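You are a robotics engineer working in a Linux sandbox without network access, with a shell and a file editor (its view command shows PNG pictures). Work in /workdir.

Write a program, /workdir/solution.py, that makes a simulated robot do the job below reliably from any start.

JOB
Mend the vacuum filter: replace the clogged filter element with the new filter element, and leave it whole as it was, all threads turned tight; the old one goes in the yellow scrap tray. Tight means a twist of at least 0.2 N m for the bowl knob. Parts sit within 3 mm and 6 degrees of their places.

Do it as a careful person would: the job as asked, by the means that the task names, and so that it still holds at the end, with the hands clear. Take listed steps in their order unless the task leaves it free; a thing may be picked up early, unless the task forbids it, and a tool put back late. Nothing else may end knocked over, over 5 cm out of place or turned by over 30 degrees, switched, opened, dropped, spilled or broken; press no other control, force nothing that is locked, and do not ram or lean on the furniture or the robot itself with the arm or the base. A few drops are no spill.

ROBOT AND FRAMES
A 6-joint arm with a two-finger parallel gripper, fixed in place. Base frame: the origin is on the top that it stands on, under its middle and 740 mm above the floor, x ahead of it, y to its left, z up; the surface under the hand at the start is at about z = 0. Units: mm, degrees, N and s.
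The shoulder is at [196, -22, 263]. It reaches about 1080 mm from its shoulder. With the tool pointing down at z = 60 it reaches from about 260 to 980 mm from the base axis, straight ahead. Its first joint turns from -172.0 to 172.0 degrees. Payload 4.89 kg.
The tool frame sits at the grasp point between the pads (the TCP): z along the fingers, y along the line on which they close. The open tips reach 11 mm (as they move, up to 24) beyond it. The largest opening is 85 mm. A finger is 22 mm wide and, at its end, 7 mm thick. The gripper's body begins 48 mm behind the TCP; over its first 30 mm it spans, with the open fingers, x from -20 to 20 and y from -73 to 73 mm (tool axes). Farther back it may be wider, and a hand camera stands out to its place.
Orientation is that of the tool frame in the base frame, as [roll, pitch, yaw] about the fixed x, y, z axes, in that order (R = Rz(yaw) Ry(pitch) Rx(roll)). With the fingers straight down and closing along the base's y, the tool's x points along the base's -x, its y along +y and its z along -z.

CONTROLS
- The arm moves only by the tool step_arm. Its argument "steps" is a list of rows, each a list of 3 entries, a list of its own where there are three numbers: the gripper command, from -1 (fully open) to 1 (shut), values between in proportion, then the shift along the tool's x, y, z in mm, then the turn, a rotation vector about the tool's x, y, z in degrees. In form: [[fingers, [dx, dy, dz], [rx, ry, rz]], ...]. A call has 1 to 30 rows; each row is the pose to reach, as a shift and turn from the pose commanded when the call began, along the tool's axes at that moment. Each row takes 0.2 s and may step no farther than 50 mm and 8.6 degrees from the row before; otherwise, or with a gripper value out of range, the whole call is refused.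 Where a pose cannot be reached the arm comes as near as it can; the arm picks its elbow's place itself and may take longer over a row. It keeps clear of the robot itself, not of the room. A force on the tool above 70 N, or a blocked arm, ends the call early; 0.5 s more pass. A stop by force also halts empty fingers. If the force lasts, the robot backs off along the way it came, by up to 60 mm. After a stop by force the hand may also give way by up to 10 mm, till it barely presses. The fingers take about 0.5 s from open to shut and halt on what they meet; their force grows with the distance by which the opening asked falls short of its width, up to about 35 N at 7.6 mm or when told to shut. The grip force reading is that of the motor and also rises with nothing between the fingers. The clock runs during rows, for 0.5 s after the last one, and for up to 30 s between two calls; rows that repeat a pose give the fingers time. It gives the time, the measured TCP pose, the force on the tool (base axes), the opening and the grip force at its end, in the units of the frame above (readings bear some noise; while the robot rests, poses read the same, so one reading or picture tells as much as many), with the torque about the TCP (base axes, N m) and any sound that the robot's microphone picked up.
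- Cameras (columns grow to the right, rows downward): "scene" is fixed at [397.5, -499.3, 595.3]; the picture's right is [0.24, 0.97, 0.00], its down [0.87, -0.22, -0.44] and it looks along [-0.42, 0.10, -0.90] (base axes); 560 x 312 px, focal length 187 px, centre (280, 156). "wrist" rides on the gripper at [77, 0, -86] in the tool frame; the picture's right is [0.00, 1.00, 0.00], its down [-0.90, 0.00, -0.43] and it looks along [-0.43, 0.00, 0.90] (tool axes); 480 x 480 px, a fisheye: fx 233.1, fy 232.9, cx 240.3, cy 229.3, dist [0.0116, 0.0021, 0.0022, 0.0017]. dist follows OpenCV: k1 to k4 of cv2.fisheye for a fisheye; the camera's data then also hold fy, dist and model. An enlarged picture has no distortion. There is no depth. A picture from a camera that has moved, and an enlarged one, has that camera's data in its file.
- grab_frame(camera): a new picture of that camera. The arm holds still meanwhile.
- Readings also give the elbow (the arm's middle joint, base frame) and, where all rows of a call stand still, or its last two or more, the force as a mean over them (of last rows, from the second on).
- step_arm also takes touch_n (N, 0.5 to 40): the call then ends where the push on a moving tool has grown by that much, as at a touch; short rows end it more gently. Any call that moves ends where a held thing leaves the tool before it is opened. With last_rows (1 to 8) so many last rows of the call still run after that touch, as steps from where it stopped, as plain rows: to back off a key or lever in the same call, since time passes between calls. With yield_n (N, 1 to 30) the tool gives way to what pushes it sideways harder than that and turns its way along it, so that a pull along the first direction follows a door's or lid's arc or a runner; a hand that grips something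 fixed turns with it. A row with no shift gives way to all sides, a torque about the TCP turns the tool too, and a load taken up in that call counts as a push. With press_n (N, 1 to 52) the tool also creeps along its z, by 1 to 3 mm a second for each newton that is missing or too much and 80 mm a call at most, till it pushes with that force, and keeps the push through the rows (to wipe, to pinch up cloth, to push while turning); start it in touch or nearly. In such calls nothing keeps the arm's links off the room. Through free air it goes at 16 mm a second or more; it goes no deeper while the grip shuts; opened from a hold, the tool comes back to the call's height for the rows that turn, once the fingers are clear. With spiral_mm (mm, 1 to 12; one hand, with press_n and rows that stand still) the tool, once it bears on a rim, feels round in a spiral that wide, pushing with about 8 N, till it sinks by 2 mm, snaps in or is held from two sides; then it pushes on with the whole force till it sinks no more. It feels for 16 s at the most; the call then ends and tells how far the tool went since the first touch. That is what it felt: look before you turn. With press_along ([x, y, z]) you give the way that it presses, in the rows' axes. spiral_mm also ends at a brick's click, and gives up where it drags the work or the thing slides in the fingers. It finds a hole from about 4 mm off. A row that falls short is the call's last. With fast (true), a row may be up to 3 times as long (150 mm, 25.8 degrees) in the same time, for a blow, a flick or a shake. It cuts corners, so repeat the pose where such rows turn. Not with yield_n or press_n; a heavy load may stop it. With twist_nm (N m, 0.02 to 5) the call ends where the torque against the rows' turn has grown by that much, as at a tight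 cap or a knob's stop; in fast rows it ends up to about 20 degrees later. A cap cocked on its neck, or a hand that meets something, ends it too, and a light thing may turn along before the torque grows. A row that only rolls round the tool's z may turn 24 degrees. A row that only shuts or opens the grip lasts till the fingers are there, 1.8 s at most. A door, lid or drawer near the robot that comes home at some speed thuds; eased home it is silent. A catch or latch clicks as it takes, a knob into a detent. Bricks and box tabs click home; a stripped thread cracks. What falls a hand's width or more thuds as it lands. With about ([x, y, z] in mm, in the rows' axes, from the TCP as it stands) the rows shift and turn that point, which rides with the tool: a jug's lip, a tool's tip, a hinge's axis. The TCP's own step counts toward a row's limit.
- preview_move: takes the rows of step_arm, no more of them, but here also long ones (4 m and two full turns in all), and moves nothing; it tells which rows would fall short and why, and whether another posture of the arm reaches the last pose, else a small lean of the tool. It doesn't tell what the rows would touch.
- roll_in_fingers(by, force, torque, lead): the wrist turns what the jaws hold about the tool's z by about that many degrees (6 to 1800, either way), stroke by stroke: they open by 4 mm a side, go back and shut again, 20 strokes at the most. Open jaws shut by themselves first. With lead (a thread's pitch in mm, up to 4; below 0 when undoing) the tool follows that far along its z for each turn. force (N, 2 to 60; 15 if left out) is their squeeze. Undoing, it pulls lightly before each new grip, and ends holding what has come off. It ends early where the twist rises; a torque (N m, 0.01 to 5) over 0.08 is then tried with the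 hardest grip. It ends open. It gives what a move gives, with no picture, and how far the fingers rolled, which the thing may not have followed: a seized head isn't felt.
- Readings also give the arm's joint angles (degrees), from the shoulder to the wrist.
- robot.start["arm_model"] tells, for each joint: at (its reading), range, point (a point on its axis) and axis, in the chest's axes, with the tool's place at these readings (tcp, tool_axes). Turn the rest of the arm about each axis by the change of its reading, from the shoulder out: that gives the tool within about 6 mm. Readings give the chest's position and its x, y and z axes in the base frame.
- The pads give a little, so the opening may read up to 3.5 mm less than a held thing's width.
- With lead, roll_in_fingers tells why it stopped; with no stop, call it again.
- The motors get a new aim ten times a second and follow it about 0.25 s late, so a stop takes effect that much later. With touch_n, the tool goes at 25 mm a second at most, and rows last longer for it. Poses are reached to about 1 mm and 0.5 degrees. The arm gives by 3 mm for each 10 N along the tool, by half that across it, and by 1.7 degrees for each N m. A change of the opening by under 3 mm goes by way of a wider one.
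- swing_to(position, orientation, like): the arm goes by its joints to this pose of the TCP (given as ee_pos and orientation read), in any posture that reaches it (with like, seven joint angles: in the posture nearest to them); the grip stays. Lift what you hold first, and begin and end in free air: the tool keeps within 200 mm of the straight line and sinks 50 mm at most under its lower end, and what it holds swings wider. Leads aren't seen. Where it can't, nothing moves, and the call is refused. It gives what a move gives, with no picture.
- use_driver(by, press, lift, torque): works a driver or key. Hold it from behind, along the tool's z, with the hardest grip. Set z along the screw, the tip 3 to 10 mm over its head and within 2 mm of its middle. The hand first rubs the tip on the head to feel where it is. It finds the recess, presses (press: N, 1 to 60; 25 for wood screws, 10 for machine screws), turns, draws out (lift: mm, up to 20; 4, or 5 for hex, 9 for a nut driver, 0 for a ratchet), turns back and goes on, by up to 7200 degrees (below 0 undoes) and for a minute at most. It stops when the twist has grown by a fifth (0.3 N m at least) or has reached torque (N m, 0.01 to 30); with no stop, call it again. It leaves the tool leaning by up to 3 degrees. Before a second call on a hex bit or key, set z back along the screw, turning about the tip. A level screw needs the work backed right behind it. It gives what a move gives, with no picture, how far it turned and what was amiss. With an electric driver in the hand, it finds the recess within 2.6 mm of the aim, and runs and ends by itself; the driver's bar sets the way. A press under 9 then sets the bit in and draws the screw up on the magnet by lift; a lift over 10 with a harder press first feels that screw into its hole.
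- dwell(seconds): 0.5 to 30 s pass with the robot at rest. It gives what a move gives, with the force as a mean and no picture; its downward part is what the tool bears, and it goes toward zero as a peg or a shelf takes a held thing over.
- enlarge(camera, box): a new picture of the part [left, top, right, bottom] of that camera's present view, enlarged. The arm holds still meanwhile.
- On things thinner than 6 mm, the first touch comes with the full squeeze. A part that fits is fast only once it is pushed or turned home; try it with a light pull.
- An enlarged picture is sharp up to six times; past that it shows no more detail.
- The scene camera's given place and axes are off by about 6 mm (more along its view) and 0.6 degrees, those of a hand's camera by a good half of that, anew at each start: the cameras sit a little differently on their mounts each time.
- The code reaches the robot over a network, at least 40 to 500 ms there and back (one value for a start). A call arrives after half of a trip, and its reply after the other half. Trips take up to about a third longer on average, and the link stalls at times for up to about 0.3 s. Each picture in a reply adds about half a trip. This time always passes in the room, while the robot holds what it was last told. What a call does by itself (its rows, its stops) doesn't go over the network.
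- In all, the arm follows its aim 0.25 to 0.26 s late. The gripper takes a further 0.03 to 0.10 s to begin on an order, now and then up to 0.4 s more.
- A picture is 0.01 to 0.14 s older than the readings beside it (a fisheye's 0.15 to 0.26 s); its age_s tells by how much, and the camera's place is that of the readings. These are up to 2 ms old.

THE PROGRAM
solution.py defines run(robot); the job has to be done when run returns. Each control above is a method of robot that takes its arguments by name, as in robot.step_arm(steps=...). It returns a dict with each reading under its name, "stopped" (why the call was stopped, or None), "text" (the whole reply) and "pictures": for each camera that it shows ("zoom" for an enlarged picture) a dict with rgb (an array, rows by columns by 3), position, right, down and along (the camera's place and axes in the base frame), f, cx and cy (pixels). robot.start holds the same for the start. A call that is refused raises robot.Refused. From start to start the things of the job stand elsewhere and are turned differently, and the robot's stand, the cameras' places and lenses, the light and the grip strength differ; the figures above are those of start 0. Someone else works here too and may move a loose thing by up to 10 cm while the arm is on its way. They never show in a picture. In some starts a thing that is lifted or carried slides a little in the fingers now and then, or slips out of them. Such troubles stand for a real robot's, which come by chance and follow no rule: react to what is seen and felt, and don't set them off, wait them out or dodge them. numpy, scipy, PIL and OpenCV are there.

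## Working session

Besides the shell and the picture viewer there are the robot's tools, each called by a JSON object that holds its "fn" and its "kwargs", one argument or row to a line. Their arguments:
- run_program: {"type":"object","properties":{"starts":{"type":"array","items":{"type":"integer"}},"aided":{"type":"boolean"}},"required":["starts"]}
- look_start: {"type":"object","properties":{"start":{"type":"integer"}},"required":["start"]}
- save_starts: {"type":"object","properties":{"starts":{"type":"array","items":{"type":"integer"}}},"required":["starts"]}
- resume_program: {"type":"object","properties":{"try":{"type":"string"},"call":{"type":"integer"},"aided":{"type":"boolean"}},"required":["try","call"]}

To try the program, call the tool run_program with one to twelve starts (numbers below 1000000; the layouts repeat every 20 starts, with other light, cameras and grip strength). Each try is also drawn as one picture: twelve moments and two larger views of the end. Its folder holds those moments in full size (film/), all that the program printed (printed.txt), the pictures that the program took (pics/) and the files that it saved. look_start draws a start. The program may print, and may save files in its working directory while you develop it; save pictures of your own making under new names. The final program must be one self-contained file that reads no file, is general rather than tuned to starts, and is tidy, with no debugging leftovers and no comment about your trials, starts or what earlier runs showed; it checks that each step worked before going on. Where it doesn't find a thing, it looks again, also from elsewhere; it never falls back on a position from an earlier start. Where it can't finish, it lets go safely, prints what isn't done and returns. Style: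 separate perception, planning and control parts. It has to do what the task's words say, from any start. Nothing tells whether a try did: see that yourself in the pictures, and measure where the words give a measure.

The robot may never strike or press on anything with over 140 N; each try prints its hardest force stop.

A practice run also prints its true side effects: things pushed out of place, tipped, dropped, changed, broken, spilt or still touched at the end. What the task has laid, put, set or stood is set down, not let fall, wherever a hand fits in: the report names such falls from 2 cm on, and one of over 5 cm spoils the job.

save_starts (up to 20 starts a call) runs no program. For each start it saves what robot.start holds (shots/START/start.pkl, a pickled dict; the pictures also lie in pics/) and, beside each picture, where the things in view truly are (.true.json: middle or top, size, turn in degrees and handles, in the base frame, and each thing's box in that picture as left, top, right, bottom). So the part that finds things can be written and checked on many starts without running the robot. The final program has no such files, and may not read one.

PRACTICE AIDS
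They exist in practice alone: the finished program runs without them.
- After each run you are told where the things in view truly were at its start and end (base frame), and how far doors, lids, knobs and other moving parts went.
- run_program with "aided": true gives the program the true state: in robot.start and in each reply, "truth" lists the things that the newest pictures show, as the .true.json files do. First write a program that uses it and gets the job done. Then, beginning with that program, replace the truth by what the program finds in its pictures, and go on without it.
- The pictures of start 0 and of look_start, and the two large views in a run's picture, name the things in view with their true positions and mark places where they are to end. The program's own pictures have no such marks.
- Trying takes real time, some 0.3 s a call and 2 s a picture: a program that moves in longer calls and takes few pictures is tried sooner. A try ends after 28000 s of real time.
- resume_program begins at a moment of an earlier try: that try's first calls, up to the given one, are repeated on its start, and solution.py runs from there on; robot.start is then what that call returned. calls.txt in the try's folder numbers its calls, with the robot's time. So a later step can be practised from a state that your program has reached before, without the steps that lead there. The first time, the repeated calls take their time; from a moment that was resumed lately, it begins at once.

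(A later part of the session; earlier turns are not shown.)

```bash
cd /workdir && cat my/dev.py my/sum.py my/lg.sh my/build.sh my/P.py my/ds.py; ls runs/017*; 
```

```text
import pickle as _pk, traceback as _tb, time as _time
np.set_printoptions(precision=1,suppress=True,linewidth=200)
DEV=dict(drops={})
_NAME={'knob':'bowl knob','sealing ring':'sealing ring','bowl':'filter bowl','baffle plate':'baffle plate','clogged element':'clogged filter element','new element':'new filter element','rod':'filter head'}
def log(*a):
    with open('log.txt','a') as f: print(*a,file=f)
class Spy:
    """development only: logs calls, keeps labelled pictures"""
    def __init__(s, robot):
        s._r=robot; s.start=robot.start; s.Refused=robot.Refused; s.n=0; s.T={}; s.last=robot.start; s.stack=['start']; s.job=None
        s._truth(robot.start)
    def _truth(s,o):
        if o.get('truth') is not None:
            s.now={t['name']:t for t in o['truth']}; s.T.update(s.now)
        elif not hasattr(s,'now'): s.now={}
    def __getattr__(s,name):
        def f(**k):
            if name=='step_arm': k=_sabotage(s,k)
            try: o=getattr(s._r,name)(**k)
            except s.Refused as e: log('  REFUSED',name,e); raise
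            s.n+=1; s._truth(o)
            if name=='preview_move': log(f"  #{s.n} preview",'SHORT '+o['text'][:150].replace('\n',' ') if 'fall short' in o['text'] else 'ok')
            elif 'ee_pos' in o:
                s.last=o
                skip=('time','ee_pos','orientation','force','ft_torque','finger_gap','grip_force','joint','chest','elbow','mean force')
                ex=' | '.join(l for l in o['text'].split('\n') if not l.startswith(skip))
                ex=ex.replace("the force on the tool changed by as much as was asked; the commanded pose now lies on the row's line, as far along as the tool got",'TOUCH')
                kk={a:b for a,b in k.items() if a not in('steps','position','orientation','like')}
                log(f"  #{s.n} {o['time']} {name if name!='step_arm' else len(k['steps'])} {kk or ''} p{o['ee_pos']} o{o['orientation']} F{o.get('mean force',o['force'])} Tz{o['ft_torque'][2]} gap{o['finger_gap']} j7 {o['joint angles'][6]} {ex}")
            for c,p in o.get('pictures',{}).items():
                cam=s.job.scout.camera
                _pk.dump(dict(pic=p,cam=c,truth=dict(s.T),now=list(s.now),tag=s.stack[-1],pos=s.last['ee_pos'],ori=s.last['orientation'],gap=s.last['finger_gap'],place=cam.place,mat=cam.mat),open(f'd{s.n:03d}_{s.stack[-1]}.pkl','wb'))
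            return o
        return f
def _sabotage(s,k): return k
def _err(spy,part,pose):
    t=spy.T.get(_NAME[part.name])
    if not t or 'centre' not in t: return ''
    return f"err{pose.centre-np.array(t['centre'])} true tilt {t['tilt']}"+('' if t['name'] in spy.now else ' STALE')
def _show(x):
    if isinstance(x,Part): return x.name
    if isinstance(x,Pose): return f"P{x.centre} t{x.tilt:.0f} s{x.score:.2f}"
    if isinstance(x,Hand): return f"H{x.position} y{x.yaw:.0f} l{x.lean:.0f}"
    if isinstance(x,Grasp): return f"G({_show(x.hand)} held{x.held.centre} w{x.width:.0f}/{x.opening:.0f} rl{x.release_lean:.0f} {'direct' if x.direct else 'shift'} m{x.merit:.0f})"
    if isinstance(x,Placing): return f"L({_show(x.hand)} t{x.pose.tilt:.0f} m{x.merit:.0f})"
    if isinstance(x,(list,View)): return '..'
    if isinstance(x,float): return f'{x:.1f}'
    return str(x)
_SPY=[None]
def _wrap(cls,name):
    fn=getattr(cls,name)
    def w(self,*a,**k):
        spy=_SPY[0]; part=next((x for x in a if isinstance(x,Part)),None) or getattr(self,'part',None)
        spy.stack.append(name+('_'+part.name.split()[0] if part else '')); d=len(spy.stack)
        if cls is Job: log('>'*d,name,*map(_show,a))
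        try: r=fn(self,*a,**k)
        except Exception as e:
            if not hasattr(e,'_seen'): e._seen=1; log('!!',spy.last['time'],name,repr(e), '' if isinstance(e,Trouble) else _tb.format_exc())
            raise
        finally: spy.stack.pop()
        if cls is not Job:
            x=''
            if isinstance(r,Pose) and part: x=_err(spy,part,r)
            if name in('on_rod','calibrate','find_filter') and 'filter head' in spy.T: x+=f" headerr{self.bench.head.xy-spy.T['filter head']['centre'][:2]}"
            if name=='seat': x=f'foot {self.foot:.1f}'
            if name=='close_on': x=f'held {self.grasp.held.centre} gap {self.arm.gap}'
            log('<'*d,name,*(_show(v) for v in a if isinstance(v,Part)),'->',_show(r),x)
        return r
    setattr(cls,name,w)
for _n in('find_filter','find_tray','calibrate','on_rod','inspect','search','recheck','take_overview'): _wrap(Scout,_n)
for _n in('choose_grasp','choose_spot','close_on','set_down','seat','tighten','unscrew'): _wrap(Handler,_n)
for _n in('survey','take_off','scrap','fit','shift','put_aside'): _wrap(Job,_n)
_sm=solve_mount
def solve_mount(*a):
    r=_sm(*a); log('   mount',*r); return r
_rec=recognise
def recognise(views,part,xy,floor,span,give=1.5):
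    r=_rec(views,part,xy,floor,span,give); log('   rec',len(views),part.name,xy,floor,_show(r)); return r
def run(robot):
    spy=_SPY[0]=Spy(robot); job=spy.job=Job(spy); t0=_time.time()
    try: job.run()
    except Exception: log(_tb.format_exc()); print('CRASH',_tb.format_exc()[-300:])
    log('END',spy.last['time'],'real',round(_time.time()-t0))
import sys,glob,re,collections,numpy as np
for d in sorted(sum((glob.glob('/workdir/runs/'+a+'_start*') for a in sys.argv[1:]),[]),key=lambda d:(d.split('/')[-1][:3],int(d.split('start')[1]))):
    try: L=open(d+'/log.txt').read().split('\n')
    except Exception: print(d,'no log'); continue
    sc=collections.defaultdict(list)
    for l in L:
        m=re.match(r'<+ (on_rod|inspect|recheck) (\w+).*? s([\d.]+)',l)
        if m: sc[m[1][:3]+'_'+m[2][:4]].append(float(m[3]))
    print(d.split('/')[-1],'spirals',sum('spiral_mm' in l for l in L),'shifts',sum(l.startswith('>>> shift') for l in L),'searches',sum(' search ' in l and l.startswith('<') for l in L),'low',{k:min(v) for k,v in sc.items() if min(v)<.5},[l for l in L if l.startswith('END')])
    for i,l in enumerate(L):
        if l.startswith('!!') or 'heard' in l or 'REFUSED' in l or 'SABOTAGE' in l: print('     ',i,re.sub(r'o\[[^]]*\] | F\[[^]]*\] Tz[-0-9.]*|; the commanded pose is now the measured one','',l)[:170])
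#!/bin/bash
# compact log
grep -v "^  #[0-9]* [0-9.]* [0-9]*  p.*j7 [-0-9.]* $" $1/log.txt | grep -v "preview ok" | cut -c1-${2:-230} | sed 's/o\[[^]]*\] //; s/; the commanded pose is now the measured one//'
#!/bin/bash
cd /workdir; cat src/*.py > solution.py; for f in "$@"; do cat my/$f.py >> solution.py; done; python3 -m pyflakes solution.py 2>/dev/null | head; python3 -c "import solution"
"""dev: load the source modules into one namespace, plus dataset helpers"""
import sys,glob,time,itertools
sys.path.insert(0,'/workdir/my')
from ds import load,tile
exec(compile(''.join(open(f).read() for f in sorted(glob.glob('/workdir/src/*.py'))),'/workdir/my/all.py','exec'))
open('/workdir/my/all.py','w').write(''.join(open(f).read() for f in sorted(glob.glob('/workdir/src/*.py'))))
np.set_printoptions(precision=2,suppress=True,linewidth=200)
KEY={'knobb':(KNOB,'bowl knob'),'rings':(RING,'sealing ring'),'bowlf':(BOWL,'filter bowl'),'plateb':(BAFFLE,'baffle plate'),'elementc':(OLD_ELEMENT,'clogged filter element'),'elementn':(NEW_ELEMENT,'new filter element')}
def runs(pattern):
    for run,g in itertools.groupby(load(pattern),key=lambda d:d['file'].split('/')[3]): yield run,list(g)
def draw(view,part,pose,col=(255,255,0),im=None):
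    im=view.rgb.copy() if im is None else im
    P,_=outline(part,pose,view.eye,1.5)
    for u,v in view.project(P): cv2.circle(im,(int(round(u*4)),int(round(v*4))),3,col,-1,shift=2)
    return im
C0=turn(rotvec_of(np.array([[0,1,0],[-.9033,0,-.4291],[-.4291,0,.9033]]).T)); E0=np.array([76.76,0,-86.43])
def mkview(d,mat,m=np.zeros(6)):
    R=Rotation.from_euler('xyz',d['ori'],degrees=True).as_matrix()
    return View(d['pic'],d['pos']+R@(E0+C0@m[:3]),R@C0@turn(m[3:]),mat)
def calib(g,verbose=False):
    mat=mat_colour(g[0]['pic']['rgb']); S=[]
    for d in g:
        if not d['tag'].startswith('cal'): continue
        v=mkview(d,mat); c=np.array(d['truth']['bowl knob']['centre'])
        p=recognise([v],KNOB,c[:2],128,12,[0.],give=5.)
        p=refine([v],KNOB,standing(KNOB,p.centre,p.centre[2]-9),(3,3,5),.2,reach=1.5)
        S.append((v,p.centre))
    if not S: return mat,None,None,None
    m,xy,worst=solve_mount(S,137.)
    r=[]
    for v,seen in S:
        local=v.axes.T@(seen-v.eye); miss=v.eye+v.axes@(m[:3]+turn(m[3:])@local)-at(xy,137); ray=(seen-v.eye)/np.linalg.norm(local)
        r.append([*(v.axes.T@(miss-(miss@ray)*ray))[:2],miss@ray])
    return mat,m,xy-c[:2],np.array(r)
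def V(d): return View(d['pic'],*d['place'],d['mat'])
def show(pattern,cols=4,size=380,n=16,skip=0):
    D=load(pattern)[skip:skip+n]; tile([d['pic']['rgb'] for d in D],cols,size,labels=[d['file'].split('/')[-1][:-4] for d in D])
import glob,pickle,re,numpy as np,cv2
def load(pattern):
    out=[]
    for f in sorted(glob.glob('/workdir/runs/'+pattern),key=lambda f:(f.split('/')[3][:3],int(re.search(r'start(\d+)',f).group(1)),f)):
        d=pickle.load(open(f,'rb')); d['file']=f; d['start']=int(re.search(r'start(\d+)',f).group(1)); out.append(d)
    return out
def tile(ims,cols,size=None,out='/workdir/my/v.png',labels=None):
    if size: ims=[cv2.resize(i,(size,int(size*i.shape[0]/i.shape[1])),interpolation=cv2.INTER_AREA) for i in ims]
    h=max(i.shape[0] for i in ims);w=max(i.shape[1] for i in ims)
    W=np.zeros((h*((len(ims)+cols-1)//cols),w*cols,3),np.uint8)
    for k,i in enumerate(ims):
        i=np.ascontiguousarray(i)
        if labels: cv2.putText(i,str(labels[k]),(3,13),0,.45,(255,255,0),1)
        W[(k//cols)*h:(k//cols)*h+i.shape[0],(k%cols)*w:(k%cols)*w+i.shape[1]]=i
    cv2.imwrite(out,W[...,::-1])
runs/017_start11:
calls.txt
d007_find_filter.pkl
d009_find_filter.pkl
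d012_find_filter.pkl
d014_find_filter.pkl
d016_calibrate.pkl
d018_calibrate.pkl
d020_calibrate.pkl
d022_calibrate.pkl
d024_calibrate.pkl
d026_take_overview.pkl
d028_search_new.pkl
d029_search_new.pkl
d031_inspect_new.pkl
d033_inspect_new.pkl
d035_take_overview.pkl
d037_on_rod_knob.pkl
d039_on_rod_knob.pkl
d057_inspect_knob.pkl
d059_inspect_knob.pkl
d062_take_overview.pkl
d064_on_rod_sealing.pkl
d077_inspect_sealing.pkl
d079_inspect_sealing.pkl
d082_take_overview.pkl
d084_on_rod_bowl.pkl
d097_inspect_bowl.pkl
d099_inspect_bowl.pkl
d102_take_overview.pkl
d104_on_rod_baffle.pkl
d117_inspect_baffle.pkl
d119_inspect_baffle.pkl
d122_find_tray.pkl
d124_on_rod_clogged.pkl
d137_find_tray.pkl
d139_inspect_clogged.pkl
d141_inspect_clogged.pkl
d143_inspect_new.pkl
d145_inspect_new.pkl
d148_recheck_new.pkl
d160_on_rod_new.pkl
d162_inspect_baffle.pkl
d164_inspect_baffle.pkl
d167_recheck_baffle.pkl
d169_inspect_baffle.pkl
d171_inspect_baffle.pkl
d173_search_baffle.pkl
d174_search_baffle.pkl
d176_inspect_baffle.pkl
d178_inspect_baffle.pkl
d181_recheck_baffle.pkl
d193_on_rod_baffle.pkl
d195_inspect_bowl.pkl
d197_inspect_bowl.pkl
d200_recheck_bowl.pkl
d212_on_rod_bowl.pkl
d214_inspect_sealing.pkl
d216_inspect_sealing.pkl
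d219_recheck_sealing.pkl
d230_on_rod_sealing.pkl
d232_inspect_knob.pkl
d234_inspect_knob.pkl
d237_recheck_knob.pkl
d251_on_rod_knob.pkl
d253_on_rod_knob.pkl
film
film.png
log.txt
pics
printed.txt
solution.py

runs/017_start18:
calls.txt
d002_find_filter.pkl
d004_calibrate.pkl
d006_calibrate.pkl
d008_calibrate.pkl
d010_calibrate.pkl
d012_calibrate.pkl
d014_take_overview.pkl
d016_search_new.pkl
d017_search_new.pkl
d019_inspect_new.pkl
d021_inspect_new.pkl
d023_take_overview.pkl
d025_on_rod_knob.pkl
d027_on_rod_knob.pkl
d044_inspect_knob.pkl
d046_inspect_knob.pkl
d049_take_overview.pkl
d051_on_rod_sealing.pkl
d064_inspect_sealing.pkl
d066_inspect_sealing.pkl
d069_take_overview.pkl
d071_on_rod_bowl.pkl
d084_inspect_bowl.pkl
d086_inspect_bowl.pkl
d089_take_overview.pkl
d091_on_rod_baffle.pkl
d104_inspect_baffle.pkl
d106_inspect_baffle.pkl
d109_find_tray.pkl
d111_on_rod_clogged.pkl
d124_find_tray.pkl
d126_inspect_clogged.pkl
d128_inspect_clogged.pkl
d130_inspect_new.pkl
d132_inspect_new.pkl
d135_recheck_new.pkl
d146_on_rod_new.pkl
d148_inspect_baffle.pkl
d150_inspect_baffle.pkl
d153_recheck_baffle.pkl
d164_on_rod_baffle.pkl
d166_inspect_bowl.pkl
d168_inspect_bowl.pkl
d171_recheck_bowl.pkl
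d182_on_rod_bowl.pkl
d184_inspect_sealing.pkl
d186_inspect_sealing.pkl
d189_recheck_sealing.pkl
d200_on_rod_sealing.pkl
d202_inspect_knob.pkl
d204_inspect_knob.pkl
d207_recheck_knob.pkl
d221_on_rod_knob.pkl
d223_on_rod_knob.pkl
film
film.png
log.txt
pics
printed.txt
solution.py

runs/017_start2:
calls.txt
d002_find_filter.pkl
d004_calibrate.pkl
d006_calibrate.pkl
d008_calibrate.pkl
d010_calibrate.pkl
d012_calibrate.pkl
d014_take_overview.pkl
d016_search_new.pkl
d017_search_new.pkl
d018_search_new.pkl
d019_search_new.pkl
d020_search_new.pkl
d021_search_new.pkl
d023_inspect_new.pkl
d025_inspect_new.pkl
d027_take_overview.pkl
d029_on_rod_knob.pkl
d031_on_rod_knob.pkl
d048_inspect_knob.pkl
d050_inspect_knob.pkl
d053_take_overview.pkl
d055_on_rod_sealing.pkl
d068_inspect_sealing.pkl
d070_inspect_sealing.pkl
d073_take_overview.pkl
d075_on_rod_bowl.pkl
d088_inspect_bowl.pkl
d090_inspect_bowl.pkl
d093_take_overview.pkl
d095_on_rod_baffle.pkl
d108_inspect_baffle.pkl
d110_inspect_baffle.pkl
d113_find_tray.pkl
d115_on_rod_clogged.pkl
d128_find_tray.pkl
d130_inspect_clogged.pkl
d132_inspect_clogged.pkl
d134_inspect_new.pkl
d136_inspect_new.pkl
d139_recheck_new.pkl
d150_on_rod_new.pkl
d152_inspect_baffle.pkl
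d154_inspect_baffle.pkl
d157_recheck_baffle.pkl
d169_on_rod_baffle.pkl
d171_inspect_bowl.pkl
d173_inspect_bowl.pkl
d176_recheck_bowl.pkl
d187_on_rod_bowl.pkl
d189_inspect_sealing.pkl
d191_inspect_sealing.pkl
d194_recheck_sealing.pkl
d206_on_rod_sealing.pkl
d208_inspect_knob.pkl
d210_inspect_knob.pkl
d213_recheck_knob.pkl
d227_on_rod_knob.pkl
d229_on_rod_knob.pkl
film
film.png
log.txt
pics
printed.txt
solution.py

runs/017_start7:
calls.txt
d002_find_filter.pkl
d004_calibrate.pkl
d006_calibrate.pkl
d008_calibrate.pkl
d010_calibrate.pkl
d012_calibrate.pkl
d014_take_overview.pkl
d016_search_new.pkl
d017_search_new.pkl
d019_inspect_new.pkl
d021_inspect_new.pkl
d023_take_overview.pkl
d025_on_rod_knob.pkl
d027_on_rod_knob.pkl
d044_inspect_knob.pkl
d046_inspect_knob.pkl
d049_take_overview.pkl
d051_on_rod_sealing.pkl
d064_inspect_sealing.pkl
d066_inspect_sealing.pkl
d069_take_overview.pkl
d071_on_rod_bowl.pkl
d084_inspect_bowl.pkl
d086_inspect_bowl.pkl
d089_take_overview.pkl
d091_on_rod_baffle.pkl
d104_inspect_baffle.pkl
d106_inspect_baffle.pkl
d109_find_tray.pkl
d111_on_rod_clogged.pkl
d124_find_tray.pkl
d126_inspect_clogged.pkl
d128_inspect_clogged.pkl
d130_inspect_new.pkl
d132_inspect_new.pkl
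d136_take_overview.pkl
d139_recheck_new.pkl
d148_inspect_new.pkl
d150_inspect_new.pkl
d153_recheck_new.pkl
d165_on_rod_new.pkl
d167_inspect_baffle.pkl
d169_inspect_baffle.pkl
d172_recheck_baffle.pkl
d183_on_rod_baffle.pkl
d185_inspect_bowl.pkl
d187_inspect_bowl.pkl
d190_recheck_bowl.pkl
d201_on_rod_bowl.pkl
d203_inspect_sealing.pkl
d205_inspect_sealing.pkl
d208_recheck_sealing.pkl
d220_on_rod_sealing.pkl
d222_inspect_knob.pkl
d224_inspect_knob.pkl
d227_recheck_knob.pkl
d240_on_rod_knob.pkl
d242_on_rod_knob.pkl
film
film.png
log.txt
pics
printed.txt
solution.py
```

```bash
cd /workdir && git add -A src my/*.py my/*.sh >/dev/null 2>&1; git commit -qm "full program" ; my/lg.sh runs/017_start11 260 | tail -n 95; cat runs/017_start11/printed.txt
```

```text
<<< set_down -> None 
   rec 2 bowl [ 186. -438.   38.] 0.0 P[ 186.6 -438.    35.4] t1 s0.43
   rec 2 bowl [ 186. -438.   38.] 6.0 P[ 186.1 -441.1   43.3] t0 s0.24
<<< inspect bowl -> P[ 186.4 -438.    37.8] t1 s0.35 err[-0.6 -1.  -0.2] true tilt 0
<<< choose_grasp bowl -> G(H[ 186.4 -438.    67.1] y45 l0 held[ 0.   0.  29.3] w57/79 rl0 direct m97) 
>> take_off baffle plate
<<< take_overview -> None 
<<< on_rod baffle plate -> P[ 111.  -524.4  102.9] t0 s0.56 err[-0.  -0.4 -1.1] true tilt 0 headerr[ 0.7 -0.4]
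<<< choose_spot baffle plate -> L(H[ 348.  -528.    30.4] y112 l0 t0 m51) 
  #108 350.3 4 {'touch_n': 5.0} p[109.9, -524.4, 126.4] F[0.8, 0.4, -0.5] Tz-0.01 gap39.7 j7 0.0 
<<< close_on baffle plate -> None held [ 0.1  0.  23. ] gap 17.0
  #113 359.7 21 {'touch_n': 3.0} p[348.6, -527.9, 30.3] F[0.1, 0.1, 1.3] Tz-0.01 gap17.0 j7 -6.6 stopped in row 8: TOUCH
<<< set_down -> None 
<<< inspect baffle plate -> P[ 348.7 -526.8    7.3] t0 s0.71 err[ 0.7  0.2 -0.7] true tilt 0
<<< choose_grasp baffle plate -> G(H[ 348.7 -526.8   30.2] y105 l0 held[ 0.   0.  22.9] w18/40 rl0 direct m98) 
>> scrap
<<< find_tray -> None 
<<< on_rod clogged element -> P[ 111.2 -523.    68.6] t0 s0.60 err[0.2 1.  0.6] true tilt 0 headerr[0.7 0.3]
  #128 379.1 5 {'touch_n': 5.0} p[110.8, -524.2, 101.9] F[1.0, -0.2, -0.1] Tz0.03 gap62.1 j7 -0.1 
<<< close_on clogged element -> None held [ 0.3 -0.  34.3] gap 39.4
  #133 389.4 21 {'touch_n': 3.0} p[226.4, -709.8, 66.3] F[0.4, -0.3, -0.4] Tz0.0 gap39.4 j7 2.5 stopped in row 7: TOUCH
<<< set_down -> None 
<<< find_tray -> None 
<<< inspect clogged element -> P[ 227.1 -709.3   32. ] t1 s0.68 err[ 1.1 -0.3  0. ] true tilt 0
>> fit new element
<<< inspect new element -> P[ 277.7 -443.5   27.3] t1 s0.66 err[ 0.7  0.5 -0.7] true tilt 0
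<<< choose_grasp new element -> G(H[ 277.7 -443.5   62.4] y165 l0 held[ 0.   0.  35.1] w40/62 rl0 direct m97) 
<<< recheck new element -> P[ 277.6 -443.6   27. ] t1 s0.67 err[ 0.6  0.4 -1. ] true tilt 0
  #150 412.6 5 {'touch_n': 5.0} p[278.0, -443.7, 62.6] F[0.6, 0.9, -0.6] Tz-0.03 gap62.1 j7 -64.6 
<<< close_on new element -> None held [ 0.3 -0.  35.6] gap 40.4
  #154 426.2 30 {'touch_n': 4.0} p[109.9, -523.9, 104.1] F[-0.2, -2.6, 0.0] Tz0.01 gap40.4 j7 0.0 
  #155 427.4 2 {'touch_n': 4.0} p[110.0, -524.4, 102.6] F[0.1, -0.9, 0.3] Tz-0.03 gap39.6 j7 0.0 stopped in row 2: TOUCH
  #156 428.8 4 {'touch_n': 6.0} p[110.0, -524.4, 102.5] F[0.4, -0.3, 0.6] Tz-0.02 gap39.6 j7 0.0 stopped in row 4: TOUCH
<<< seat -> None foot 38.9
<<< on_rod new element -> P[ 110.7 -522.4   70.1] t1 s0.58 err[0.7 0.6 2.1] true tilt 0 headerr[0.5 0.2]
>> fit baffle plate
<<< inspect baffle plate -> P[ 348.7 -526.9    7.1] t1 s0.68 err[ 0.7  0.1 -0.9] true tilt 0
<<< choose_grasp baffle plate -> G(H[ 348.7 -526.9   30. ] y105 l0 held[ 0.   0.  22.9] w18/40 rl0 direct m98) 
!! 442.0 recheck Trouble('the baffle plate is no longer where it was') 
>> fit baffle plate
   rec 2 baffle plate [ 348.7 -526.9    7.1] 0.0 P[ 361.2 -521.9    9.5] t156 s0.01
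   rec 2 baffle plate [ 348.7 -526.9    7.1] 6.0 P[ 361.3 -521.9   16.9] t156 s0.01
<<< inspect baffle plate -> P[ 358.8 -522.3    7.1] t1 s0.00 err[-22.2 -53.3  -0.9] true tilt 0
   rec 1 baffle plate [ 381. -468.] 0.0 P[ 383.1 -468.9    4.7] t0 s0.75
   rec 2 baffle plate [ 383.1 -468.9    4.7] 0.0 P[ 381.9 -468.9    6.7] t0 s0.73
   rec 2 baffle plate [ 383.1 -468.9    4.7] 6.0 P[ 382.  -468.9    7.8] t1 s0.70
<<<< inspect baffle plate -> P[ 381.9 -468.8    7.2] t1 s0.72 err[ 0.9  0.2 -0.8] true tilt 0
<<< search baffle plate -> P[ 381.9 -468.8    7.2] t1 s0.72 err[ 0.9  0.2 -0.8] true tilt 0
<<< choose_grasp baffle plate -> G(H[ 381.9 -468.8   30.1] y180 l0 held[ 0.   0.  22.9] w18/40 rl0 direct m94) 
<<< recheck baffle plate -> P[ 381.9 -469.     6.7] t0 s0.70 err[ 0.9 -0.  -1.3] true tilt 0
  #183 465.6 4 {'touch_n': 5.0} p[382.2, -468.7, 29.3] F[-0.7, 0.1, -0.5] Tz0.03 gap40.1 j7 -69.1 
<<< close_on baffle plate -> None held [ 0.3 -0.  22.7] gap 18.3
  #187 474.8 18 {'touch_n': 4.0} p[110.4, -524.2, 165.9] F[1.2, 0.1, 0.0] Tz0.02 gap18.3 j7 -0.4 stopped in row 7: TOUCH
  #188 485.5 3 {'press_n': 10.0, 'spiral_mm': 4.0} p[111.4, -525.2, 125.5] F[-0.11, -2.4, 4.11] Tz0.03 gap18.3 j7 0.7 the tool went since the first touch: [0.9, -0.9, 0.1] | stopped in row 3: it sank and bears again, or is held from two si
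  #189 487.0 4 {'touch_n': 6.0} p[111.1, -525.4, 125.4] F[-0.1, -0.2, 1.1] Tz-0.02 gap18.3 j7 0.4 stopped in row 4: TOUCH
<<< seat -> None foot 95.2
<<< on_rod baffle plate -> P[ 111.4 -524.6  102.3] t0 s0.54 err[ 0.4 -0.6 -1.7] true tilt 0 headerr[0.6 0.2]
>> fit bowl
   rec 2 bowl [ 186.4 -438.    37.8] 0.0 P[ 187.2 -437.8   36. ] t1 s0.45
   rec 2 bowl [ 186.4 -438.    37.8] 6.0 P[ 186.5 -441.5   42.5] t0 s0.24
<<< inspect bowl -> P[ 186.4 -438.    37.4] t2 s0.40 err[-0.6 -1.  -0.6] true tilt 0
<<< choose_grasp bowl -> G(H[ 186.4 -438.    66.8] y90 l0 held[ 0.   0.  29.3] w57/79 rl0 direct m97) 
<<< recheck bowl -> P[ 187.  -437.5   36.8] t1 s0.46 err[ 0.  -0.5 -1.2] true tilt 0
  #202 503.7 8 {'touch_n': 5.0} p[187.5, -438.0, 65.9] F[0.3, -0.5, 0.6] Tz0.0 gap78.7 j7 -0.9 
<<< close_on bowl -> None held [ 0.5 -0.  29.4] gap 56.8
  #206 515.7 30 {'touch_n': 4.0} p[110.9, -524.3, 106.4] F[0.2, 1.3, -0.8] Tz0.03 gap56.8 j7 -0.2 
  #207 516.8 2 {'touch_n': 4.0} p[110.9, -524.7, 105.9] F[0.9, -0.6, 0.2] Tz0.0 gap56.8 j7 0.0 stopped in row 2: TOUCH
  #208 518.3 4 {'touch_n': 6.0} p[110.9, -524.7, 105.9] F[-0.6, -0.7, 0.3] Tz-0.01 gap56.8 j7 0.0 stopped in row 4: TOUCH
<<< seat -> None foot 38.5
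<<< on_rod bowl -> P[ 111.  -524.4   76.2] t0 s0.30 err[ 0.  -0.4 -1.8] true tilt 0 headerr[0.5 0.2]
>> fit sealing ring
<<< inspect sealing ring -> P[ 259.6 -562.9    5.6] t1 s0.87 err[ 0.6  0.1 -0.4] true tilt 0
<<< choose_grasp sealing ring -> G(H[ 259.6 -562.9   25.1] y105 l0 held[ 0.   0.  19.5] w26/48 rl0 direct m98) 
<<< recheck sealing ring -> P[ 258.8 -563.6    5.8] t0 s0.78 err[-0.2 -0.6 -0.2] true tilt 0
  #221 534.2 4 {'touch_n': 5.0} p[258.5, -563.4, 25.9] F[0.0, 0.4, 0.1] Tz-0.01 gap48.0 j7 -8.6 
<<< close_on sealing ring -> None held [-0.3  0.  20.1] gap 25.5
  #225 542.9 13 {'touch_n': 4.0} p[110.4, -524.4, 142.0] F[-0.3, 0.6, 0.3] Tz0.02 gap25.5 j7 0.1 stopped in row 13: TOUCH
  #226 544.2 4 {'touch_n': 6.0} p[110.5, -524.0, 142.0] F[0.7, 0.0, -0.2] Tz0.0 gap25.5 j7 0.1 stopped in row 3: TOUCH
<<< seat -> None foot 115.9
<<< on_rod sealing ring -> P[ 110.4 -523.7  121.2] t0 s0.68 err[ 0.4 -0.7 -0.8] true tilt 0 headerr[0.5 0.1]
>> fit knob
<<< inspect knob -> P[  95.7 -654.7    8.7] t0 s0.69 err[ 0.7 -0.7 -0.3] true tilt 0
<<< choose_grasp knob -> G(H[  95.7 -654.7   25.6] y30 l0 held[ 0.   0.  16.9] w33/55 rl0 direct m96) 
<<< recheck knob -> P[  95.2 -654.5    9. ] t0 s0.62 err[ 0.2 -0.5  0. ] true tilt 0
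  #239 559.8 5 {'touch_n': 5.0} p[95.0, -655.0, 25.8] F[-0.1, -0.2, -0.1] Tz-0.01 gap55.2 j7 51.2 
<<< close_on knob -> None held [ 0.5 -0.  16.9] gap 34.1
  #243 567.0 8 {'touch_n': 4.0} p[111.0, -524.8, 168.6] F[-0.4, -0.4, -0.3] Tz-0.01 gap34.1 j7 0.1 stopped in row 6: TOUCH
  #244 573.0 3 {'press_n': 10.0, 'spiral_mm': 4.0} p[110.6, -524.4, 161.0] F[0.11, 1.63, 6.77] Tz-0.04 gap34.1 j7 0.1 the tool went since the first touch: [0.0, 0.0, -0.2] | stopped in row 3: it sank and bears again, or is held from two s
<<< seat -> None foot 135.1
  #245 636.2 roll_in_fingers {'by': 1800.0, 'lead': 1.25, 'force': 25.0, 'torque': 0.4} p[110.6, -524.2, 157.4] F[0.11, -0.01, -0.28] Tz-0.01 gap50.4 j7 150.0 fingers rolled: 1050.0 | strokes: 7
  #246 698.9 roll_in_fingers {'by': 1800.0, 'lead': 1.25, 'force': 25.0, 'torque': 0.4} p[110.6, -524.4, 155.4] F[0.03, -0.21, -0.51] Tz0.02 gap50.4 j7 150.1 fingers rolled: 900.0 | strokes: 6
  #247 733.6 roll_in_fingers {'by': 1800.0, 'lead': 1.25, 'force': 25.0, 'torque': 0.4} p[110.7, -524.4, 153.5] F[0.04, 0.13, -0.02] Tz0.01 gap51.0 j7 -11.8 fingers rolled: 234.0 | strokes: 4 | stopped: the twist at the wrist rose to the to
<<< tighten -> None 
<<< on_rod knob -> P[ 110.7 -523.9  137. ] t0 s0.67 err[-0.3  0.1 -0. ] true tilt 0 headerr[-0.3  0.1]
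END 741.3 real 714
The filter has its new element, the knob is tight, and the old element is in the scrap tray.bash: git: command not found
```

View /workdir/runs/017_start11/film.png

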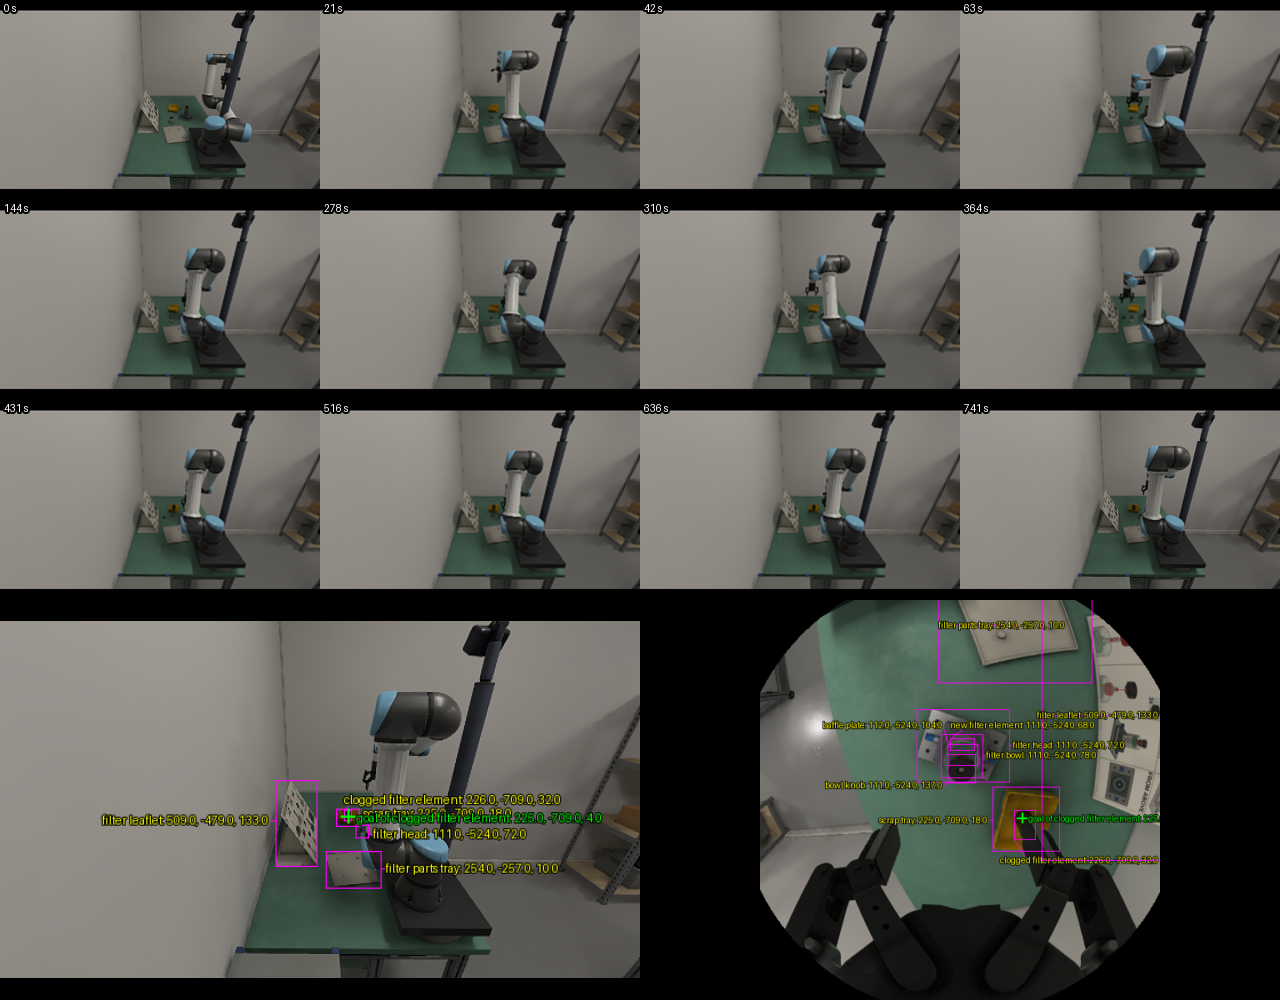

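```bash
cd /workdir && mkdir -p bak && cp -r src bak/src_017 && my/build.sh dev && df -h /workdir | tail -1 && du -sh runs
```

```text
/dev/vda        252G  2.6G   79G   4% /
1.2G	runs
```

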